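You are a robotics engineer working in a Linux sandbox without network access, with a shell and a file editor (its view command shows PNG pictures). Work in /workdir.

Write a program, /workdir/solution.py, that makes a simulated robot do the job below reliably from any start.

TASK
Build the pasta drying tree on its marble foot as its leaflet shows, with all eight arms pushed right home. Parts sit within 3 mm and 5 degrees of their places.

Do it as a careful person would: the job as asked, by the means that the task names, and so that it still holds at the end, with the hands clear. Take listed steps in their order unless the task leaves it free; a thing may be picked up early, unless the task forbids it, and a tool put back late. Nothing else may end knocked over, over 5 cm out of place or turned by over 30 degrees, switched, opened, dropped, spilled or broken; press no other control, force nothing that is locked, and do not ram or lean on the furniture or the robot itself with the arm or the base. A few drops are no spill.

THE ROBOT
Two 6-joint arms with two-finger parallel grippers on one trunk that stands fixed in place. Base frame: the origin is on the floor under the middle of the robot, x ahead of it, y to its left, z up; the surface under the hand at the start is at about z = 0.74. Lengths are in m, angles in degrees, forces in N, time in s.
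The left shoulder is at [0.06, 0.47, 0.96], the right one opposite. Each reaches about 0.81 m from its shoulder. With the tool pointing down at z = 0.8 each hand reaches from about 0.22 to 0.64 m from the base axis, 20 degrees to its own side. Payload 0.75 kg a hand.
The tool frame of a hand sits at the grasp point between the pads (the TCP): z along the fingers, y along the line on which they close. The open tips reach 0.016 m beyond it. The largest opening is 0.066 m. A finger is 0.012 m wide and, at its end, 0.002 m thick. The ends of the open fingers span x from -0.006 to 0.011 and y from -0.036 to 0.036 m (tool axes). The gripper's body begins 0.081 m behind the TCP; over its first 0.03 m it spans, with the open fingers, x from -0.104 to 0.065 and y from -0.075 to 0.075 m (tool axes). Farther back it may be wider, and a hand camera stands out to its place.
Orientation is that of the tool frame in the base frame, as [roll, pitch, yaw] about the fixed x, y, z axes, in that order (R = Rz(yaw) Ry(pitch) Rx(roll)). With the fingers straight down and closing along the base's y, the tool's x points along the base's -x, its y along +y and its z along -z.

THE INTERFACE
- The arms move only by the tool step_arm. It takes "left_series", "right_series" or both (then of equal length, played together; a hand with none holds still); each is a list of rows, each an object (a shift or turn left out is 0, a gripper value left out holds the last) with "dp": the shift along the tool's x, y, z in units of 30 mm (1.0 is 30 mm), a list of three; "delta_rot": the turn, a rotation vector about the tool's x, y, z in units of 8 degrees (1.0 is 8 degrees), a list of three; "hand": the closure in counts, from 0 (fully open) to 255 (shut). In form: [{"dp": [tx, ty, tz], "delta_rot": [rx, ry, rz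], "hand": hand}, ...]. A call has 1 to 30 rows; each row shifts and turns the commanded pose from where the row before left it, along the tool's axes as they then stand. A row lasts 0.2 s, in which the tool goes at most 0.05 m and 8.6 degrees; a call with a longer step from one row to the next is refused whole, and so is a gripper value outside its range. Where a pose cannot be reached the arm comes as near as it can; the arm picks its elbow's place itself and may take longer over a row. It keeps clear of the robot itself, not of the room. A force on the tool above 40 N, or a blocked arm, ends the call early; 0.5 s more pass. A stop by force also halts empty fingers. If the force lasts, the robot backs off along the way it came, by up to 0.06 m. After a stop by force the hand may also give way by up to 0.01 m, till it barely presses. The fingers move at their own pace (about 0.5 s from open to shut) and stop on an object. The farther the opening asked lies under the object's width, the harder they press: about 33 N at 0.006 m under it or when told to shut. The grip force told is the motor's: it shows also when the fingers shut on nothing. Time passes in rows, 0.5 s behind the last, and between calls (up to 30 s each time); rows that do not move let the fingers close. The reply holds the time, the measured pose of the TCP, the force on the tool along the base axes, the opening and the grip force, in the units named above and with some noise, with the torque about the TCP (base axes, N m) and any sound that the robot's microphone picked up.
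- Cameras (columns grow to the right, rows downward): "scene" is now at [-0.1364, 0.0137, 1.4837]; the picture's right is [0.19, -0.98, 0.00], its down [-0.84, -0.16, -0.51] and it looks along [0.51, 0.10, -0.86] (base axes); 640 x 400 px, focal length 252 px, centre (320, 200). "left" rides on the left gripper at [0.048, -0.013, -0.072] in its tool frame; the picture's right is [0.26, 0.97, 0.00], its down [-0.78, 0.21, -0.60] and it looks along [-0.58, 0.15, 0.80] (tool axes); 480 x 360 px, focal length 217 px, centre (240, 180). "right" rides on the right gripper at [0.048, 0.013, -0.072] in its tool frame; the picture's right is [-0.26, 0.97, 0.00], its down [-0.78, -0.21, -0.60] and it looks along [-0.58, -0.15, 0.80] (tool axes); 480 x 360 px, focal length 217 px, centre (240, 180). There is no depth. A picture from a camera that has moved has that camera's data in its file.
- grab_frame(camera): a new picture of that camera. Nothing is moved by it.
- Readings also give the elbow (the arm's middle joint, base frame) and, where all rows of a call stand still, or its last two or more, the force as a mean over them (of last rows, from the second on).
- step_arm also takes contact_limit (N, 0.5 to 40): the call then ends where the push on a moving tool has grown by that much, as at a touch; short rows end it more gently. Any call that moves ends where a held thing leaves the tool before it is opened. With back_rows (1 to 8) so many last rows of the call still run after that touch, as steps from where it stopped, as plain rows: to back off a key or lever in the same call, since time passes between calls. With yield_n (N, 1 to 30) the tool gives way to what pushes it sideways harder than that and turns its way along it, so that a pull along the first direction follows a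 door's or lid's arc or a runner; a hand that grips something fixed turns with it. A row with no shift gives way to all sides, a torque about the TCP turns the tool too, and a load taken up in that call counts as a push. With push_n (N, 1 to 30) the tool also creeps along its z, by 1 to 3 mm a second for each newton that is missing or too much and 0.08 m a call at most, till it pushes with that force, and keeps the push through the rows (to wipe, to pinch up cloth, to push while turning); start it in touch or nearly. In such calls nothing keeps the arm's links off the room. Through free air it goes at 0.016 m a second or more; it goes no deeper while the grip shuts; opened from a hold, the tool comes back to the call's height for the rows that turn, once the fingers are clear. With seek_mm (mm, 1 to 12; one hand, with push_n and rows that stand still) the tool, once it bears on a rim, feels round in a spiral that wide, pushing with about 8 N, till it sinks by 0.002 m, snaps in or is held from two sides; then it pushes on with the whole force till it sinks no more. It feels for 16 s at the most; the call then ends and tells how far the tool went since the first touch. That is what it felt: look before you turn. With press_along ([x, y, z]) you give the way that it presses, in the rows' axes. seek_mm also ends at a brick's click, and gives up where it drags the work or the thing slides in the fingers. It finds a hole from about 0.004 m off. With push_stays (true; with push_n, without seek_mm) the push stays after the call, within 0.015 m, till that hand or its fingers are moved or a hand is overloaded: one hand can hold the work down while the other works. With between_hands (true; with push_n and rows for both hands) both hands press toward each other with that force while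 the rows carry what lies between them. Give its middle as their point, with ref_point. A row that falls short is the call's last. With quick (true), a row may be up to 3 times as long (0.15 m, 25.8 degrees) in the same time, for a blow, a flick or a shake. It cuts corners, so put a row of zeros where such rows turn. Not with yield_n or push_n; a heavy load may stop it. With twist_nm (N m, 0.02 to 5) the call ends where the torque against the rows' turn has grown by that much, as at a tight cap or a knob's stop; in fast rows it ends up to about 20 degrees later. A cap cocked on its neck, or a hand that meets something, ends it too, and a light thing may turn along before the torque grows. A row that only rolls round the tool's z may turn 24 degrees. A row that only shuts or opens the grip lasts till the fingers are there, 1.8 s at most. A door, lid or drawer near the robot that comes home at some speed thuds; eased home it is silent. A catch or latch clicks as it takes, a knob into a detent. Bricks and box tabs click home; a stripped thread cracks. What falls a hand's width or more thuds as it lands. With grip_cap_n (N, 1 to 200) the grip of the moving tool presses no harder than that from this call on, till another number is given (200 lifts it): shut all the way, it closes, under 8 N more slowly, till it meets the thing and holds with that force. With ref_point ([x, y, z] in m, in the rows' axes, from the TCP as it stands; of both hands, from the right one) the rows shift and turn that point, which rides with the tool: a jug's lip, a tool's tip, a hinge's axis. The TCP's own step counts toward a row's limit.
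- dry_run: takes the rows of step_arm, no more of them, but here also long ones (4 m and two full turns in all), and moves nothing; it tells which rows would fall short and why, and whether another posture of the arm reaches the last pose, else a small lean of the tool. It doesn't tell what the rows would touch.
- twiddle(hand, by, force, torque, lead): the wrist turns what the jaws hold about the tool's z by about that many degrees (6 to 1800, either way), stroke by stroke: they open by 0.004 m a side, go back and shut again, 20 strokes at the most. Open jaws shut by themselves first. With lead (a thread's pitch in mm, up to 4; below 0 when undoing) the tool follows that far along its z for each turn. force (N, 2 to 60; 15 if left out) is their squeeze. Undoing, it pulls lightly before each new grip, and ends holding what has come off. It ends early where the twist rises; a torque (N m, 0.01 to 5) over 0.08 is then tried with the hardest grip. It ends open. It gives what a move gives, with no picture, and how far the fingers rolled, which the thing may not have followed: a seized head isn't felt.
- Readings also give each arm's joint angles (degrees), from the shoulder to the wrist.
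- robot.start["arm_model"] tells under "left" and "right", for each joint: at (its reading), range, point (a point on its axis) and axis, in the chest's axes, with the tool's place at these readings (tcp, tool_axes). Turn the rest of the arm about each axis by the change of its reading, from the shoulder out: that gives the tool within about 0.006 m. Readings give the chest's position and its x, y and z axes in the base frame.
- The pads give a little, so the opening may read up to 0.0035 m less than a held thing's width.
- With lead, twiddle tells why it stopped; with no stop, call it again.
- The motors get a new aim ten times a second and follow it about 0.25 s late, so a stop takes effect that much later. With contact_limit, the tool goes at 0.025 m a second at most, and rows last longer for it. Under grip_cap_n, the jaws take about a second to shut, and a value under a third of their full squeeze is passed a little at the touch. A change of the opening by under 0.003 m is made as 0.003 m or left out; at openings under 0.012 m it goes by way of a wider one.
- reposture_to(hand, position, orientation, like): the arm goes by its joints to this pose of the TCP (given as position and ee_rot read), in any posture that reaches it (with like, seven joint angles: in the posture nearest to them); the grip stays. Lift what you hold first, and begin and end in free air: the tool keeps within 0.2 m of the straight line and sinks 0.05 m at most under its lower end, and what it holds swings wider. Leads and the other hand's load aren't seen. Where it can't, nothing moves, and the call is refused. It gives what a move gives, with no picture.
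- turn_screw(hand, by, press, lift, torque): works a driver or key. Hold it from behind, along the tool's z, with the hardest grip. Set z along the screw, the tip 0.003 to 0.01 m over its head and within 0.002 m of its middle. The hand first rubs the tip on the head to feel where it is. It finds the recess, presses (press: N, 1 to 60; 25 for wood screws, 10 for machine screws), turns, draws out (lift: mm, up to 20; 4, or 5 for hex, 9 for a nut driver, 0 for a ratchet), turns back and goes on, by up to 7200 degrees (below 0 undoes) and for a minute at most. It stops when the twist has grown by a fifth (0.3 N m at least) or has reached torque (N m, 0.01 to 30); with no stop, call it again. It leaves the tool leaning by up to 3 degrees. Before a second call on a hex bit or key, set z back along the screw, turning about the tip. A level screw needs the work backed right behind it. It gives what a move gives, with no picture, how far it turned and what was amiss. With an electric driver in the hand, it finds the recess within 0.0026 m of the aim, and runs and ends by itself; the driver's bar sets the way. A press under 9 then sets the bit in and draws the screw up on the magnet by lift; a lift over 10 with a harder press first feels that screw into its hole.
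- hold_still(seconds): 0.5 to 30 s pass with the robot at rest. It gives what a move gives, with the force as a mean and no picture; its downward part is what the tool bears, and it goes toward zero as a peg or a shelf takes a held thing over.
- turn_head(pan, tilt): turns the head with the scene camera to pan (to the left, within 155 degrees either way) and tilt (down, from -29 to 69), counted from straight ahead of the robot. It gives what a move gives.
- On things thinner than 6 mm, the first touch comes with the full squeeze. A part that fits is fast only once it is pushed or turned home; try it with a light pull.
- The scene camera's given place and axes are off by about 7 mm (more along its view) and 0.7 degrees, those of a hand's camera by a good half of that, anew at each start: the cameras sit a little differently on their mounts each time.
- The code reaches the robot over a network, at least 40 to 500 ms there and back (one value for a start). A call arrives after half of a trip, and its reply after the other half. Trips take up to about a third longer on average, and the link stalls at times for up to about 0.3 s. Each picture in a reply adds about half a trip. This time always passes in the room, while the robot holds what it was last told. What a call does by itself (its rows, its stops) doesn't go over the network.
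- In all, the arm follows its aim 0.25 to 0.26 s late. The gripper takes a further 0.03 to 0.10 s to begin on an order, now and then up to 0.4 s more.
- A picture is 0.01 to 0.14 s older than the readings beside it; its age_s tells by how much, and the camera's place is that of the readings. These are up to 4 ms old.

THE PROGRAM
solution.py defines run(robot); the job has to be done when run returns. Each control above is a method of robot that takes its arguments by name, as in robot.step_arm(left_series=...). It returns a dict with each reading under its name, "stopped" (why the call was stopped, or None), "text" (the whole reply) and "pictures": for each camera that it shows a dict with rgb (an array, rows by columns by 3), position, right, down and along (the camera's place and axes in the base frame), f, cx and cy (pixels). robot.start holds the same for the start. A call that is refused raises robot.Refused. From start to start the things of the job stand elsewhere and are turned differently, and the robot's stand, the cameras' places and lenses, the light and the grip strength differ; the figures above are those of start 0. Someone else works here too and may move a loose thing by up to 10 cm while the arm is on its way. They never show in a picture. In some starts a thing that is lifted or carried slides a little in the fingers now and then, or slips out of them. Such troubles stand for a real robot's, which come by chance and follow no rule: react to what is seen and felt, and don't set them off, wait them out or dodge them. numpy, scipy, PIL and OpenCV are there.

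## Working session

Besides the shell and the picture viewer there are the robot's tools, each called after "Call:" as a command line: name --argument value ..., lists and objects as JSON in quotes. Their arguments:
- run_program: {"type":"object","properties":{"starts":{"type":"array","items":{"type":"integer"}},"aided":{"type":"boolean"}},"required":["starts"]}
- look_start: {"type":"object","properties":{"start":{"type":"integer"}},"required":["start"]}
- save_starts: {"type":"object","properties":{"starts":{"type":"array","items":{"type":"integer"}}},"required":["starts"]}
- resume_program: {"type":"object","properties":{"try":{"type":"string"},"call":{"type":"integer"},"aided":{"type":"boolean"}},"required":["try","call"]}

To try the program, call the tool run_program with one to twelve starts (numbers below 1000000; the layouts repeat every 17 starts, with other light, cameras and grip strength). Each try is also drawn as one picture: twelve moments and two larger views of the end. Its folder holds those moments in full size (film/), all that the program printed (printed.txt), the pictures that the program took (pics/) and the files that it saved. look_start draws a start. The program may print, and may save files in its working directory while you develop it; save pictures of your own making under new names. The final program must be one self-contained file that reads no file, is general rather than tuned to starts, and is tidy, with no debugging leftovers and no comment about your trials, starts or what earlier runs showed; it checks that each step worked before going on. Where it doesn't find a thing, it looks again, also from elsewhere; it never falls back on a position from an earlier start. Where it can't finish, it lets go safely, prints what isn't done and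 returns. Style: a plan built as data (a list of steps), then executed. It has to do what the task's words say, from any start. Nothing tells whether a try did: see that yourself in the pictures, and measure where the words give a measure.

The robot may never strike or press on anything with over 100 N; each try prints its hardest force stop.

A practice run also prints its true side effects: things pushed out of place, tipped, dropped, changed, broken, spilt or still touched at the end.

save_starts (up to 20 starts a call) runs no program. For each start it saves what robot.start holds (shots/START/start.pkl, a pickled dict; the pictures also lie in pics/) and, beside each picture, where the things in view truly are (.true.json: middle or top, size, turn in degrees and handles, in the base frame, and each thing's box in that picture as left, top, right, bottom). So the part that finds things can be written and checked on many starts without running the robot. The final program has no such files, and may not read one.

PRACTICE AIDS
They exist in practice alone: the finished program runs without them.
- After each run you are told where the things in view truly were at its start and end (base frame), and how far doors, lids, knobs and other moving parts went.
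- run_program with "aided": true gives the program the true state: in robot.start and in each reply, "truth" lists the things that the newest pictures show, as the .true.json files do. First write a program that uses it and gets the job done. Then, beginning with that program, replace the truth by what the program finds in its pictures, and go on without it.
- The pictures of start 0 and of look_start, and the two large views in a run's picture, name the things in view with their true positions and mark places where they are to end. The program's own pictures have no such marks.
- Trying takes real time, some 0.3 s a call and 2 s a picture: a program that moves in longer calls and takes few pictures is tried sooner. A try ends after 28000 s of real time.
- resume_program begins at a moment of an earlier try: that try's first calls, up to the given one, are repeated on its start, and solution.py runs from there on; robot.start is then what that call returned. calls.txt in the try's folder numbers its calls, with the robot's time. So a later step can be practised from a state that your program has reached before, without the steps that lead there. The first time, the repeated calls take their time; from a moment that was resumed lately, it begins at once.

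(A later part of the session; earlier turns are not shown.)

Call:
run_program --starts '[269,30,65,266,262,265,264,267,268,271,260,263]' --aided true

```text
start 269: the program ran to its end; ended at 154 s after 76 calls; force stops 0; side effects: none; picture: runs/053_start269/film.png
truly, at the start (base frame, m): marble foot middle [0.543, 0.049, 0.76], turned -77.0 degrees; tall column middle [0.46, 0.291, 0.812], turned -79.0 degrees; dark hub middle [0.576, 0.352, 0.765], turned 170.0 degrees; short spacer middle [0.594, 0.257, 0.767], turned -32.0 degrees; teal hub middle [0.478, 0.194, 0.765], turned 51.0 degrees; ball finial middle [0.371, 0.295, 0.766], turned 179.0 degrees; drying arm middle [0.392, -0.175, 0.761], turned 0.0 degrees; drying arm middle [0.424, -0.189, 0.761], turned 0.0 degrees; drying arm middle [0.456, -0.204, 0.761], turned 0.0 degrees; drying arm middle [0.488, -0.218, 0.761], turned 0.0 degrees; drying arm middle [0.52, -0.232, 0.761], turned 0.0 degrees; drying arm middle [0.552, -0.246, 0.761], turned 0.0 degrees; drying arm middle [0.585, -0.26, 0.761], turned 0.0 degrees; drying arm middle [0.617, -0.274, 0.761], turned 0.0 degrees; arm rest middle [0.504, -0.225, 0.75], turned -114.0 degrees; leaflet middle [0.799, -0.17, 0.873], turned -90.0 degrees
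truly, at the end (base frame, m): marble foot middle [0.543, 0.049, 0.76], turned -77.0 degrees; tall column middle [0.46, 0.291, 0.812], turned -79.0 degrees; dark hub middle [0.576, 0.352, 0.765], turned 170.0 degrees; short spacer middle [0.594, 0.257, 0.767], turned -32.0 degrees; teal hub middle [0.478, 0.194, 0.765], turned 51.0 degrees; ball finial middle [0.371, 0.295, 0.766], turned 179.0 degrees; drying arm middle [0.392, -0.175, 0.761], turned 0.0 degrees; drying arm middle [0.424, -0.189, 0.761], turned 0.0 degrees; drying arm middle [0.456, -0.204, 0.761], turned 0.0 degrees; drying arm middle [0.488, -0.218, 0.761], turned 0.0 degrees; drying arm middle [0.52, -0.232, 0.761], turned 0.0 degrees; drying arm middle [0.552, -0.246, 0.761], turned 0.0 degrees; drying arm middle [0.585, -0.26, 0.761], turned 0.0 degrees; drying arm middle [0.617, -0.274, 0.761], turned 0.0 degrees
[18] hands [ 330.  710.  720.  495. -380.] head [ 445.   571.5  547.   315.  -350. ] False
[76] hands [ 330.  710.  710.  475. -390.] head [ 445.  575.  550.  320. -350.] False
[76] not done: find the parts
[76] calls 76 pics 31 cpu 22

start 30: the program ran to its end; ended at 72 s after 42 calls; force stops 0; side effects: none; picture: runs/053_start30/film.png
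truly, at the start (base frame, m): marble foot middle [0.442, 0.049, 0.76], turned 16.0 degrees; tall column middle [0.532, 0.43, 0.812], turned 176.0 degrees; dark hub middle [0.411, 0.479, 0.765], turned 130.0 degrees; short spacer middle [0.576, 0.068, 0.767], turned 90.0 degrees; teal hub middle [0.438, 0.326, 0.765], turned 13.0 degrees; ball finial middle [0.429, 0.197, 0.766], turned 49.0 degrees; drying arm middle [0.348, -0.18, 0.761], turned 0.0 degrees; drying arm middle [0.382, -0.186, 0.761], turned 0.0 degrees; drying arm middle [0.417, -0.191, 0.761], turned 0.0 degrees; drying arm middle [0.451, -0.197, 0.761], turned 0.0 degrees; drying arm middle [0.486, -0.202, 0.761], turned 0.0 degrees; drying arm middle [0.52, -0.208, 0.761], turned 0.0 degrees; drying arm middle [0.555, -0.213, 0.761], turned 0.0 degrees; drying arm middle [0.589, -0.219, 0.761], turned 0.0 degrees; arm rest middle [0.468, -0.2, 0.75], turned -99.0 degrees
truly, at the end (base frame, m): marble foot middle [0.442, 0.049, 0.76], turned 16.0 degrees; tall column middle [0.532, 0.43, 0.812], turned 176.0 degrees; dark hub middle [0.411, 0.479, 0.765], turned 130.0 degrees; short spacer middle [0.576, 0.068, 0.767], turned 90.0 degrees; teal hub middle [0.438, 0.326, 0.765], turned 13.0 degrees; ball finial middle [0.429, 0.197, 0.766], turned 49.0 degrees; drying arm middle [0.348, -0.18, 0.761], turned 0.0 degrees; drying arm middle [0.382, -0.186, 0.761], turned 0.0 degrees; drying arm middle [0.417, -0.191, 0.761], turned 0.0 degrees; drying arm middle [0.451, -0.197, 0.761], turned 0.0 degrees; drying arm middle [0.486, -0.202, 0.761], turned 0.0 degrees; drying arm middle [0.52, -0.208, 0.761], turned 0.0 degrees; drying arm middle [0.555, -0.213, 0.761], turned 0.0 degrees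; drying arm middle [0.589, -0.219, 0.761], turned 0.0 degrees
[18] hands [ 280.  685.  695.  520. -335.] head [ 275.   657.8  635.   540.  -330. ] True
[42] hands [ 280.  655.  640.  530. -340.] head [ 275.  650.  630.  525. -330.] True
[42] not done: find the parts
[42] calls 42 pics 17 cpu 13

start 65: the program ran to its end; ended at 116 s after 64 calls; force stops 0; side effects: none; picture: runs/053_start65/film.png
truly, at the start (base frame, m): marble foot middle [0.543, 0.048, 0.76], turned -77.0 degrees; tall column middle [0.46, 0.29, 0.812], turned -79.0 degrees; dark hub middle [0.576, 0.351, 0.765], turned 170.0 degrees; short spacer middle [0.594, 0.256, 0.767], turned -32.0 degrees; teal hub middle [0.478, 0.194, 0.765], turned 51.0 degrees; ball finial middle [0.371, 0.295, 0.766], turned 179.0 degrees; drying arm middle [0.392, -0.176, 0.761], turned 0.0 degrees; drying arm middle [0.424, -0.19, 0.761], turned 0.0 degrees; drying arm middle [0.456, -0.204, 0.761], turned 0.0 degrees; drying arm middle [0.488, -0.218, 0.761], turned 0.0 degrees; drying arm middle [0.52, -0.232, 0.761], turned 0.0 degrees; drying arm middle [0.552, -0.246, 0.761], turned 0.0 degrees; drying arm middle [0.584, -0.26, 0.761], turned 0.0 degrees; drying arm middle [0.616, -0.274, 0.761], turned 0.0 degrees; arm rest middle [0.504, -0.225, 0.75], turned -114.0 degrees
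truly, at the end (base frame, m): marble foot middle [0.543, 0.048, 0.76], turned -77.0 degrees; tall column middle [0.46, 0.29, 0.812], turned -79.0 degrees; dark hub middle [0.576, 0.351, 0.765], turned 170.0 degrees; short spacer middle [0.594, 0.256, 0.767], turned -32.0 degrees; teal hub middle [0.478, 0.194, 0.765], turned 51.0 degrees; ball finial middle [0.371, 0.295, 0.766], turned 179.0 degrees; drying arm middle [0.392, -0.176, 0.761], turned 0.0 degrees; drying arm middle [0.424, -0.19, 0.761], turned 0.0 degrees; drying arm middle [0.456, -0.204, 0.761], turned 0.0 degrees; drying arm middle [0.488, -0.218, 0.761], turned 0.0 degrees; drying arm middle [0.52, -0.232, 0.761], turned 0.0 degrees; drying arm middle [0.552, -0.246, 0.761], turned 0.0 degrees; drying arm middle [0.584, -0.26, 0.761], turned 0.0 degrees; drying arm middle [0.616, -0.274, 0.761], turned 0.0 degrees
[18] hands [ 335.   705.8  715.   360.  -380. ] head [ 335.  715.  715.  480. -380.] True
[49] trouble (find the parts): the column is not to be found
[64] hands [ 330.  705.  700.  370. -390.] head [ 330.  705.  705.  470. -390.] True
[64] not done: find the parts
[64] calls 64 pics 27 cpu 13

start 266: the program ran to its end; ended at 99 s after 46 calls; force stops 0; side effects: none; picture: runs/053_start266/film.png
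truly, at the start (base frame, m): marble foot middle [0.411, -0.083, 0.76], turned -102.0 degrees; tall column middle [0.493, 0.049, 0.812], turned 121.0 degrees; dark hub middle [0.562, 0.122, 0.765], turned 3.0 degrees; short spacer middle [0.4, 0.31, 0.767], turned 59.0 degrees; teal hub middle [0.374, 0.121, 0.765], turned -41.0 degrees; ball finial middle [0.44, 0.23, 0.766], turned -104.0 degrees; drying arm middle [0.314, -0.283, 0.761], turned 0.0 degrees; drying arm middle [0.349, -0.283, 0.761], turned 0.0 degrees; drying arm middle [0.384, -0.282, 0.761], turned 0.0 degrees; drying arm middle [0.419, -0.281, 0.761], turned 0.0 degrees; drying arm middle [0.454, -0.281, 0.761], turned 0.0 degrees; drying arm middle [0.489, -0.28, 0.761], turned 0.0 degrees; drying arm middle [0.524, -0.279, 0.761], turned 0.0 degrees; drying arm middle [0.559, -0.279, 0.761], turned 0.0 degrees; arm rest middle [0.437, -0.281, 0.75], turned -89.0 degrees; leaflet middle [0.742, -0.224, 0.873], turned -90.0 degrees
truly, at the end (base frame, m): marble foot middle [0.411, -0.083, 0.76], turned -102.0 degrees; tall column middle [0.493, 0.049, 0.812], turned 121.0 degrees; dark hub middle [0.562, 0.122, 0.765], turned 3.0 degrees; short spacer middle [0.4, 0.31, 0.767], turned 59.0 degrees; teal hub middle [0.374, 0.121, 0.765], turned -41.0 degrees; ball finial middle [0.44, 0.23, 0.766], turned -104.0 degrees; drying arm middle [0.314, -0.283, 0.761], turned 0.0 degrees; drying arm middle [0.349, -0.283, 0.761], turned 0.0 degrees; drying arm middle [0.384, -0.282, 0.761], turned 0.0 degrees; drying arm middle [0.419, -0.281, 0.761], turned 0.0 degrees; drying arm middle [0.454, -0.281, 0.761], turned 0.0 degrees; drying arm middle [0.489, -0.28, 0.761], turned 0.0 degrees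; drying arm middle [0.524, -0.279, 0.761], turned 0.0 degrees; drying arm middle [0.559, -0.279, 0.761], turned 0.0 degrees
[18] hands [ 275.  695.  700.  390. -495.] head [ 275.  650.  645.  430. -420.] True
[45] hands [ 280.  665.  655.  425. -440.] head [ 285.  660.  660.  420. -435.] True
[46] not done: find the parts
[46] calls 46 pics 18 cpu 25

start 262: the program ran to its end; ended at 65 s after 41 calls; force stops 0; side effects: none; picture: runs/053_start262/film.png
truly, at the start (base frame, m): marble foot middle [0.32, -0.057, 0.76], turned -83.0 degrees; tall column middle [0.38, 0.242, 0.812], turned -6.0 degrees; dark hub middle [0.277, 0.326, 0.765], turned 88.0 degrees; short spacer middle [0.498, 0.088, 0.767], turned 150.0 degrees; teal hub middle [0.331, 0.13, 0.765], turned 128.0 degrees; ball finial middle [0.238, 0.121, 0.766], turned -81.0 degrees; drying arm middle [0.248, -0.308, 0.761], turned 0.0 degrees; drying arm middle [0.283, -0.31, 0.761], turned 0.0 degrees; drying arm middle [0.318, -0.313, 0.761], turned 0.0 degrees; drying arm middle [0.353, -0.316, 0.761], turned 0.0 degrees; drying arm middle [0.388, -0.319, 0.761], turned 0.0 degrees; drying arm middle [0.423, -0.321, 0.761], turned 0.0 degrees; drying arm middle [0.458, -0.324, 0.761], turned 0.0 degrees; drying arm middle [0.492, -0.327, 0.761], turned 0.0 degrees; arm rest middle [0.37, -0.317, 0.75], turned -94.0 degrees; leaflet middle [0.651, 0.16, 0.873], turned 90.0 degrees
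truly, at the end (base frame, m): marble foot middle [0.32, -0.057, 0.76], turned -83.0 degrees; tall column middle [0.38, 0.242, 0.812], turned -6.0 degrees; dark hub middle [0.277, 0.326, 0.765], turned 88.0 degrees; short spacer middle [0.498, 0.088, 0.767], turned 150.0 degrees; teal hub middle [0.331, 0.13, 0.765], turned 128.0 degrees; ball finial middle [0.238, 0.121, 0.766], turned -81.0 degrees; drying arm middle [0.248, -0.308, 0.761], turned 0.0 degrees; drying arm middle [0.283, -0.31, 0.761], turned 0.0 degrees; drying arm middle [0.318, -0.313, 0.761], turned 0.0 degrees; drying arm middle [0.353, -0.316, 0.761], turned 0.0 degrees; drying arm middle [0.388, -0.319, 0.761], turned 0.0 degrees; drying arm middle [0.423, -0.321, 0.761], turned 0.0 degrees; drying arm middle [0.458, -0.324, 0.761], turned 0.0 degrees; drying arm middle [0.492, -0.327, 0.761], turned 0.0 degrees; arm rest middle [0.37, -0.317, 0.75], turned -94.0 degrees
[18] hands [ 215.  580.  585.  390. -500.] head [ 220.  545.  550.  370. -480.] True
[41] hands [ 198.  555.  560.  380. -480.] head [ 220.  550.  555.  370. -480.] True
[41] not done: find the parts
[41] calls 41 pics 16 cpu 9

start 265: the program ran to its end; ended at 110 s after 51 calls; force stops 0; side effects: none; picture: runs/053_start265/film.png
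truly, at the start (base frame, m): marble foot middle [0.592, 0.084, 0.76], turned 7.0 degrees; tall column middle [0.539, 0.215, 0.812], turned -3.0 degrees; dark hub middle [0.43, 0.099, 0.765], turned -98.0 degrees; short spacer middle [0.591, 0.31, 0.767], turned -44.0 degrees; teal hub middle [0.686, 0.382, 0.765], turned 150.0 degrees; ball finial middle [0.488, 0.406, 0.766], turned 172.0 degrees; drying arm middle [0.457, -0.254, 0.761], turned 0.0 degrees; drying arm middle [0.491, -0.262, 0.761], turned 0.0 degrees; drying arm middle [0.525, -0.269, 0.761], turned 0.0 degrees; drying arm middle [0.559, -0.276, 0.761], turned 0.0 degrees; drying arm middle [0.594, -0.283, 0.761], turned 0.0 degrees; drying arm middle [0.628, -0.29, 0.761], turned 0.0 degrees; drying arm middle [0.662, -0.297, 0.761], turned 0.0 degrees; drying arm middle [0.696, -0.304, 0.761], turned 0.0 degrees; arm rest middle [0.577, -0.279, 0.75], turned -102.0 degrees
truly, at the end (base frame, m): marble foot middle [0.592, 0.084, 0.76], turned 7.0 degrees; tall column middle [0.539, 0.215, 0.812], turned -3.0 degrees; dark hub middle [0.43, 0.099, 0.765], turned -98.0 degrees; short spacer middle [0.591, 0.31, 0.767], turned -44.0 degrees; teal hub middle [0.686, 0.382, 0.765], turned 150.0 degrees; ball finial middle [0.488, 0.406, 0.766], turned 172.0 degrees; drying arm middle [0.457, -0.254, 0.761], turned 0.0 degrees; drying arm middle [0.491, -0.262, 0.761], turned 0.0 degrees; drying arm middle [0.525, -0.269, 0.761], turned 0.0 degrees; drying arm middle [0.559, -0.276, 0.761], turned 0.0 degrees; drying arm middle [0.594, -0.283, 0.761], turned 0.0 degrees; drying arm middle [0.628, -0.29, 0.761], turned 0.0 degrees; drying arm middle [0.662, -0.297, 0.761], turned 0.0 degrees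; drying arm middle [0.696, -0.304, 0.761], turned 0.0 degrees
[18] hands [ 390.  825.  790.  520. -395.] head [ 375.  755.  760.  460. -395.] True
[50] hands [ 375.  780.  765.  475. -365.] head [ 380.  755.  755.  470. -385.] True
[51] not done: find the parts
[51] calls 51 pics 19 cpu 24

start 264: the program ran to its end; ended at 98 s after 47 calls; force stops 0; side effects: none; picture: runs/053_start264/film.png
truly, at the start (base frame, m): marble foot middle [0.528, -0.201, 0.76], turned 156.0 degrees; tall column middle [0.541, -0.041, 0.812], turned -84.0 degrees; dark hub middle [0.578, 0.095, 0.765], turned -117.0 degrees; short spacer middle [0.43, 0.268, 0.767], turned -32.0 degrees; teal hub middle [0.46, 0.118, 0.765], turned -74.0 degrees; ball finial middle [0.635, 0.297, 0.766], turned 76.0 degrees; drying arm middle [0.365, -0.41, 0.761], turned 0.0 degrees; drying arm middle [0.4, -0.411, 0.761], turned 0.0 degrees; drying arm middle [0.435, -0.412, 0.761], turned 0.0 degrees; drying arm middle [0.47, -0.413, 0.761], turned 0.0 degrees; drying arm middle [0.505, -0.414, 0.761], turned 0.0 degrees; drying arm middle [0.54, -0.416, 0.761], turned 0.0 degrees; drying arm middle [0.575, -0.417, 0.761], turned 0.0 degrees; drying arm middle [0.61, -0.418, 0.761], turned 0.0 degrees; arm rest middle [0.488, -0.414, 0.75], turned -92.0 degrees
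truly, at the end (base frame, m): marble foot middle [0.528, -0.201, 0.76], turned 156.0 degrees; tall column middle [0.541, -0.041, 0.812], turned -84.0 degrees; dark hub middle [0.578, 0.095, 0.765], turned -117.0 degrees; short spacer middle [0.43, 0.268, 0.767], turned -32.0 degrees; teal hub middle [0.46, 0.118, 0.765], turned -74.0 degrees; ball finial middle [0.635, 0.297, 0.766], turned 76.0 degrees; drying arm middle [0.365, -0.41, 0.761], turned 0.0 degrees; drying arm middle [0.4, -0.411, 0.761], turned 0.0 degrees; drying arm middle [0.435, -0.412, 0.761], turned 0.0 degrees; drying arm middle [0.47, -0.413, 0.761], turned 0.0 degrees; drying arm middle [0.505, -0.414, 0.761], turned 0.0 degrees; drying arm middle [0.54, -0.416, 0.761], turned 0.0 degrees; drying arm middle [0.575, -0.417, 0.761], turned 0.0 degrees; drying arm middle [0.61, -0.418, 0.761], turned 0.0 degrees; arm rest middle [0.488, -0.414, 0.75], turned -92.0 degrees
[18] hands [ 340.  730.  735.  335. -550.] head [ 340.  725.  725.  320. -560.] True
[47] hands [ 330.  705.  705.  330. -535.] head [ 330.  705.  705.  330. -535.] True
[47] not done: find the parts
[47] calls 47 pics 19 cpu 19

start 267: the program ran to its end; ended at 79 s after 43 calls; force stops 0; side effects: none; picture: runs/053_start267/film.png
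truly, at the start (base frame, m): marble foot middle [0.461, -0.118, 0.76], turned -67.0 degrees; tall column middle [0.403, 0.245, 0.812], turned 57.0 degrees; dark hub middle [0.336, 0.034, 0.765], turned -96.0 degrees; short spacer middle [0.313, 0.148, 0.767], turned 9.0 degrees; teal hub middle [0.31, -0.142, 0.765], turned -15.0 degrees; ball finial middle [0.452, 0.103, 0.766], turned -171.0 degrees; drying arm middle [0.282, -0.427, 0.761], turned 0.0 degrees; drying arm middle [0.314, -0.414, 0.761], turned 0.0 degrees; drying arm middle [0.346, -0.4, 0.761], turned 0.0 degrees; drying arm middle [0.379, -0.387, 0.761], turned 0.0 degrees; drying arm middle [0.411, -0.373, 0.761], turned 0.0 degrees; drying arm middle [0.443, -0.36, 0.761], turned 0.0 degrees; drying arm middle [0.476, -0.347, 0.761], turned 0.0 degrees; drying arm middle [0.508, -0.333, 0.761], turned 0.0 degrees; arm rest middle [0.395, -0.38, 0.75], turned -68.0 degrees; leaflet middle [0.716, -0.326, 0.873], turned -89.0 degrees
truly, at the end (base frame, m): marble foot middle [0.461, -0.118, 0.76], turned -67.0 degrees; tall column middle [0.403, 0.245, 0.812], turned 57.0 degrees; dark hub middle [0.336, 0.034, 0.765], turned -96.0 degrees; short spacer middle [0.313, 0.148, 0.767], turned 9.0 degrees; teal hub middle [0.31, -0.142, 0.765], turned -15.0 degrees; ball finial middle [0.452, 0.103, 0.766], turned -171.0 degrees; drying arm middle [0.282, -0.427, 0.761], turned 0.0 degrees; drying arm middle [0.314, -0.414, 0.761], turned 0.0 degrees; drying arm middle [0.346, -0.4, 0.761], turned 0.0 degrees; drying arm middle [0.379, -0.387, 0.761], turned 0.0 degrees; drying arm middle [0.411, -0.373, 0.761], turned 0.0 degrees; drying arm middle [0.443, -0.36, 0.761], turned 0.0 degrees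; drying arm middle [0.476, -0.347, 0.761], turned 0.0 degrees; drying arm middle [0.508, -0.333, 0.761], turned 0.0 degrees; arm rest middle [0.395, -0.38, 0.75], turned -68.0 degrees
[18] hands [ 250.  625.  655.  320. -555.] head [ 225.  590.  615.  315. -530.] True
[43] hands [ 240.  610.  625.  330. -535.] head [ 230.  600.  625.  320. -530.] True
[43] not done: find the parts
[43] calls 43 pics 16 cpu 11

start 268: the program ran to its end; ended at 90 s after 48 calls; force stops 0; side effects: none; picture: runs/053_start268/film.png
truly, at the start (base frame, m): marble foot middle [0.442, 0.049, 0.76], turned 16.0 degrees; tall column middle [0.532, 0.43, 0.812], turned 176.0 degrees; dark hub middle [0.411, 0.479, 0.765], turned 130.0 degrees; short spacer middle [0.576, 0.068, 0.767], turned 90.0 degrees; teal hub middle [0.438, 0.326, 0.765], turned 13.0 degrees; ball finial middle [0.429, 0.197, 0.766], turned 49.0 degrees; drying arm middle [0.348, -0.18, 0.761], turned 0.0 degrees; drying arm middle [0.382, -0.186, 0.761], turned 0.0 degrees; drying arm middle [0.417, -0.191, 0.761], turned 0.0 degrees; drying arm middle [0.451, -0.197, 0.761], turned 0.0 degrees; drying arm middle [0.486, -0.202, 0.761], turned 0.0 degrees; drying arm middle [0.52, -0.208, 0.761], turned 0.0 degrees; drying arm middle [0.555, -0.213, 0.761], turned 0.0 degrees; drying arm middle [0.589, -0.219, 0.761], turned 0.0 degrees; arm rest middle [0.468, -0.2, 0.75], turned -99.0 degrees
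truly, at the end (base frame, m): marble foot middle [0.442, 0.049, 0.76], turned 16.0 degrees; tall column middle [0.532, 0.43, 0.812], turned 176.0 degrees; dark hub middle [0.411, 0.479, 0.765], turned 130.0 degrees; short spacer middle [0.576, 0.068, 0.767], turned 90.0 degrees; teal hub middle [0.438, 0.326, 0.765], turned 13.0 degrees; ball finial middle [0.429, 0.197, 0.766], turned 49.0 degrees; drying arm middle [0.348, -0.18, 0.761], turned 0.0 degrees; drying arm middle [0.382, -0.186, 0.761], turned 0.0 degrees; drying arm middle [0.417, -0.191, 0.761], turned 0.0 degrees; drying arm middle [0.451, -0.197, 0.761], turned 0.0 degrees; drying arm middle [0.486, -0.202, 0.761], turned 0.0 degrees; drying arm middle [0.52, -0.208, 0.761], turned 0.0 degrees; drying arm middle [0.555, -0.213, 0.761], turned 0.0 degrees; drying arm middle [0.589, -0.219, 0.761], turned 0.0 degrees
[18] hands [ 285.  685.  685.  525. -335.] head [ 270.  635.  625.  525. -330.] True
[48] hands [ 280.   651.2  640.   525.  -335. ] head [ 275.  645.  635.  520. -335.] True
[48] not done: find the parts
[48] calls 48 pics 20 cpu 21

start 271: the program ran to its end; ended at 77 s after 38 calls; force stops 0; side effects: none; picture: runs/053_start271/film.png
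truly, at the start (base frame, m): marble foot middle [0.446, 0.03, 0.76], turned 91.0 degrees; tall column middle [0.539, 0.313, 0.812], turned -162.0 degrees; dark hub middle [0.423, 0.214, 0.765], turned 167.0 degrees; short spacer middle [0.338, 0.171, 0.767], turned 78.0 degrees; teal hub middle [0.538, 0.204, 0.765], turned 109.0 degrees; ball finial middle [0.425, 0.326, 0.766], turned 158.0 degrees; drying arm middle [0.324, -0.3, 0.761], turned 0.0 degrees; drying arm middle [0.359, -0.297, 0.761], turned 0.0 degrees; drying arm middle [0.394, -0.294, 0.761], turned 0.0 degrees; drying arm middle [0.429, -0.291, 0.761], turned 0.0 degrees; drying arm middle [0.464, -0.288, 0.761], turned 0.0 degrees; drying arm middle [0.498, -0.285, 0.761], turned 0.0 degrees; drying arm middle [0.533, -0.282, 0.761], turned 0.0 degrees; drying arm middle [0.568, -0.279, 0.761], turned 0.0 degrees; arm rest middle [0.446, -0.29, 0.75], turned -85.0 degrees; leaflet middle [0.699, -0.22, 0.873], turned -90.0 degrees
truly, at the end (base frame, m): marble foot middle [0.446, 0.03, 0.76], turned 91.0 degrees; tall column middle [0.539, 0.313, 0.812], turned -162.0 degrees; dark hub middle [0.423, 0.214, 0.765], turned 167.0 degrees; short spacer middle [0.338, 0.171, 0.767], turned 78.0 degrees; teal hub middle [0.538, 0.204, 0.765], turned 109.0 degrees; ball finial middle [0.425, 0.326, 0.766], turned 158.0 degrees; drying arm middle [0.324, -0.3, 0.761], turned 0.0 degrees; drying arm middle [0.359, -0.297, 0.761], turned 0.0 degrees; drying arm middle [0.394, -0.294, 0.761], turned 0.0 degrees; drying arm middle [0.429, -0.291, 0.761], turned 0.0 degrees; drying arm middle [0.464, -0.288, 0.761], turned 0.0 degrees; drying arm middle [0.498, -0.285, 0.761], turned 0.0 degrees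; drying arm middle [0.533, -0.282, 0.761], turned 0.0 degrees; drying arm middle [0.568, -0.279, 0.761], turned 0.0 degrees
[18] hands [ 225.  590.  585.  430. -435.] head [ 230.  610.  605.  435. -415.] True
[38] hands [ 235.  605.  595.  430. -435.] head [ 225.  605.  605.  425. -430.] True
[38] not done: find the parts
[38] calls 38 pics 15 cpu 8

start 260: the program ran to its end; ended at 86 s after 43 calls; force stops 0; side effects: none; picture: runs/053_start260/film.png
truly, at the start (base frame, m): marble foot middle [0.421, -0.003, 0.76], turned 179.0 degrees; tall column middle [0.567, -0.003, 0.812], turned -67.0 degrees; dark hub middle [0.427, 0.343, 0.765], turned -118.0 degrees; short spacer middle [0.302, 0.192, 0.767], turned 3.0 degrees; teal hub middle [0.452, 0.211, 0.765], turned -26.0 degrees; ball finial middle [0.297, 0.299, 0.766], turned 116.0 degrees; drying arm middle [0.301, -0.182, 0.761], turned 0.0 degrees; drying arm middle [0.336, -0.183, 0.761], turned 0.0 degrees; drying arm middle [0.371, -0.185, 0.761], turned 0.0 degrees; drying arm middle [0.406, -0.187, 0.761], turned 0.0 degrees; drying arm middle [0.441, -0.189, 0.761], turned 0.0 degrees; drying arm middle [0.476, -0.191, 0.761], turned 0.0 degrees; drying arm middle [0.511, -0.192, 0.761], turned 0.0 degrees; drying arm middle [0.546, -0.194, 0.761], turned 0.0 degrees; arm rest middle [0.424, -0.188, 0.75], turned -93.0 degrees; leaflet middle [0.715, -0.225, 0.873], turned -89.0 degrees
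truly, at the end (base frame, m): marble foot middle [0.421, -0.003, 0.76], turned 179.0 degrees; tall column middle [0.567, -0.003, 0.812], turned -67.0 degrees; dark hub middle [0.427, 0.343, 0.765], turned -118.0 degrees; short spacer middle [0.302, 0.192, 0.767], turned 3.0 degrees; teal hub middle [0.452, 0.211, 0.765], turned -26.0 degrees; ball finial middle [0.297, 0.299, 0.766], turned 116.0 degrees; drying arm middle [0.301, -0.182, 0.761], turned 0.0 degrees; drying arm middle [0.336, -0.183, 0.761], turned 0.0 degrees; drying arm middle [0.371, -0.185, 0.761], turned 0.0 degrees; drying arm middle [0.406, -0.187, 0.761], turned 0.0 degrees; drying arm middle [0.441, -0.189, 0.761], turned 0.0 degrees; drying arm middle [0.476, -0.191, 0.761], turned 0.0 degrees; drying arm middle [0.511, -0.192, 0.761], turned 0.0 degrees; drying arm middle [0.546, -0.194, 0.761], turned 0.0 degrees
[18] hands [ 225.  600.  595.  445. -445.] head [ 235.  605.  625.  425. -440.] True
[43] hands [ 240.  610.  625.  425. -445.] head [ 230.  600.  625.  415. -440.] True
[43] not done: find the parts
[43] calls 43 pics 17 cpu 15

start 263: the program ran to its end; ended at 83 s after 47 calls; force stops 0; side effects: none; picture: runs/053_start263/film.png
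truly, at the start (base frame, m): marble foot middle [0.385, -0.126, 0.76], turned -154.0 degrees; tall column middle [0.524, 0.3, 0.812], turned -17.0 degrees; dark hub middle [0.325, 0.267, 0.765], turned 166.0 degrees; short spacer middle [0.514, 0.115, 0.767], turned -25.0 degrees; teal hub middle [0.515, 0.028, 0.765], turned 176.0 degrees; ball finial middle [0.509, 0.225, 0.766], turned -60.0 degrees; drying arm middle [0.318, -0.359, 0.761], turned 0.0 degrees; drying arm middle [0.353, -0.36, 0.761], turned 0.0 degrees; drying arm middle [0.388, -0.361, 0.761], turned 0.0 degrees; drying arm middle [0.423, -0.361, 0.761], turned 0.0 degrees; drying arm middle [0.458, -0.362, 0.761], turned 0.0 degrees; drying arm middle [0.493, -0.363, 0.761], turned 0.0 degrees; drying arm middle [0.528, -0.363, 0.761], turned 0.0 degrees; drying arm middle [0.563, -0.364, 0.761], turned 0.0 degrees; arm rest middle [0.44, -0.362, 0.75], turned -91.0 degrees; leaflet middle [0.701, 0.16, 0.873], turned 90.0 degrees
truly, at the end (base frame, m): marble foot middle [0.385, -0.126, 0.76], turned -154.0 degrees; tall column middle [0.524, 0.3, 0.812], turned -17.0 degrees; dark hub middle [0.325, 0.267, 0.765], turned 166.0 degrees; short spacer middle [0.514, 0.115, 0.767], turned -25.0 degrees; teal hub middle [0.515, 0.028, 0.765], turned 176.0 degrees; ball finial middle [0.509, 0.225, 0.766], turned -60.0 degrees; drying arm middle [0.318, -0.359, 0.761], turned 0.0 degrees; drying arm middle [0.353, -0.36, 0.761], turned 0.0 degrees; drying arm middle [0.388, -0.361, 0.761], turned 0.0 degrees; drying arm middle [0.423, -0.361, 0.761], turned 0.0 degrees; drying arm middle [0.458, -0.362, 0.761], turned 0.0 degrees; drying arm middle [0.493, -0.363, 0.761], turned 0.0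 degrees; drying arm middle [0.528, -0.363, 0.761], turned 0.0 degrees; drying arm middle [0.563, -0.364, 0.761], turned 0.0 degrees; arm rest middle [0.44, -0.362, 0.75], turned -91.0 degrees
[18] hands [ 248.  645.  635.  395. -465.] head [ 235.  610.  610.  360. -495.] True
[45] hands [ 235.   609.5  600.   375.  -490. ] head [ 230.  600.  600.  370. -485.] True
[47] not done: find the parts
[47] calls 47 pics 18 cpu 14
```

```bash
cd /workdir && ls && wc -l src/*.py && md5sum final_candidate_1.py solution.py && cat tools/exp.sh
```

```text
dev
final_candidate_1.py
pics
runs
shots
solution.py
src
start0
tools
   136 src/10_geometry.py
   170 src/20_shapes.py
   156 src/30_view.py
   251 src/40_belief.py
   300 src/45_sight.py
   171 src/50_arm.py
    91 src/55_space.py
   214 src/60_cell.py
   252 src/70_hands.py
   351 src/75_build.py
    56 src/80_plan.py
  2148 total
a9979bebbfef15df09fe9b652394bdd7  final_candidate_1.py
7d2eaa342ff99a4ecd6e9a234ad90dac  solution.py
#!/bin/bash
# builds solution.py from the core, the development hooks and optional lines
cd /workdir; cat src/*.py dev/dbg.py > solution.py; for l in "$@"; do echo "$l" >> solution.py; done; python -c "import solution"
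```

```bash
cd /workdir && cat src/*.py > /tmp/cur.py && diff final_candidate_1.py /tmp/cur.py
```

```text
730c730
<     def __init__(self, view):
---
>     def __init__(self, views):
732c732
<         mask = view.on_plane(view.colour("table", self.grid(0.3, 0.6, -0.35, 0.4, 0.01).reshape(-1, 3)), grid) > 0.5
---
>         mask = np.any([view.on_plane(view.colour("table", self.ahead()), grid) > 0.5 for view in views], axis=0)
749a750,759
>     @classmethod
>     def ahead(cls):
>         """Points ahead of the robot, most of which lie on the table wherever it stands."""
>         return cls.grid(0.3, 0.6, -0.35, 0.4, 0.01).reshape(-1, 3)
> 
>     @classmethod
>     def shows_in(cls, view):
>         """Whether the top's colour shows in a picture, which may be too bright for that."""
>         return view.on_plane(view.colour("table", cls.ahead()) * (view.rgb[..., 1] < 252), cls.ahead()).mean() > 0.2
> 
1160a1171
>         known = self.trim.copy()
1163c1174
<                 return
---
>                 break
1167a1179,1180
>         if self.linkage.read[2] < 43:  # near full stretch, a small miss is a large one in the joints
>             self.trim = known
1343a1357,1370
>     def lookouts(self):
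>         """Pictures of the whole table from the hands, one after the other."""
>         for arm in self.arms if self.table else ():
>             self.park(arm)
>         for arm in self.arms:
>             for tilt in (0, 30):
>                 arm.reset(pointing([0.3, 0.25 * arm.sign, 1.1], 0, tilt))
>                 yield self.picture(arm)
>             arm.reset(arm.parked)
> 
>     def chart(self, overview):
>         """Finds the table's edges in the head's picture, else with the hands."""
>         return Table([overview] if Table.shows_in(overview) else self.lookouts())
> 
1739c1766
<         self.table = self.table or Table(view)
---
>         self.table = self.table or self.chart(view)
1743,1744c1770,1771
<         if self.track(view, self.foot):
<             self.table = Table(view)
---
>         self.track(view, self.foot)
>         self.table = self.chart(view)
```

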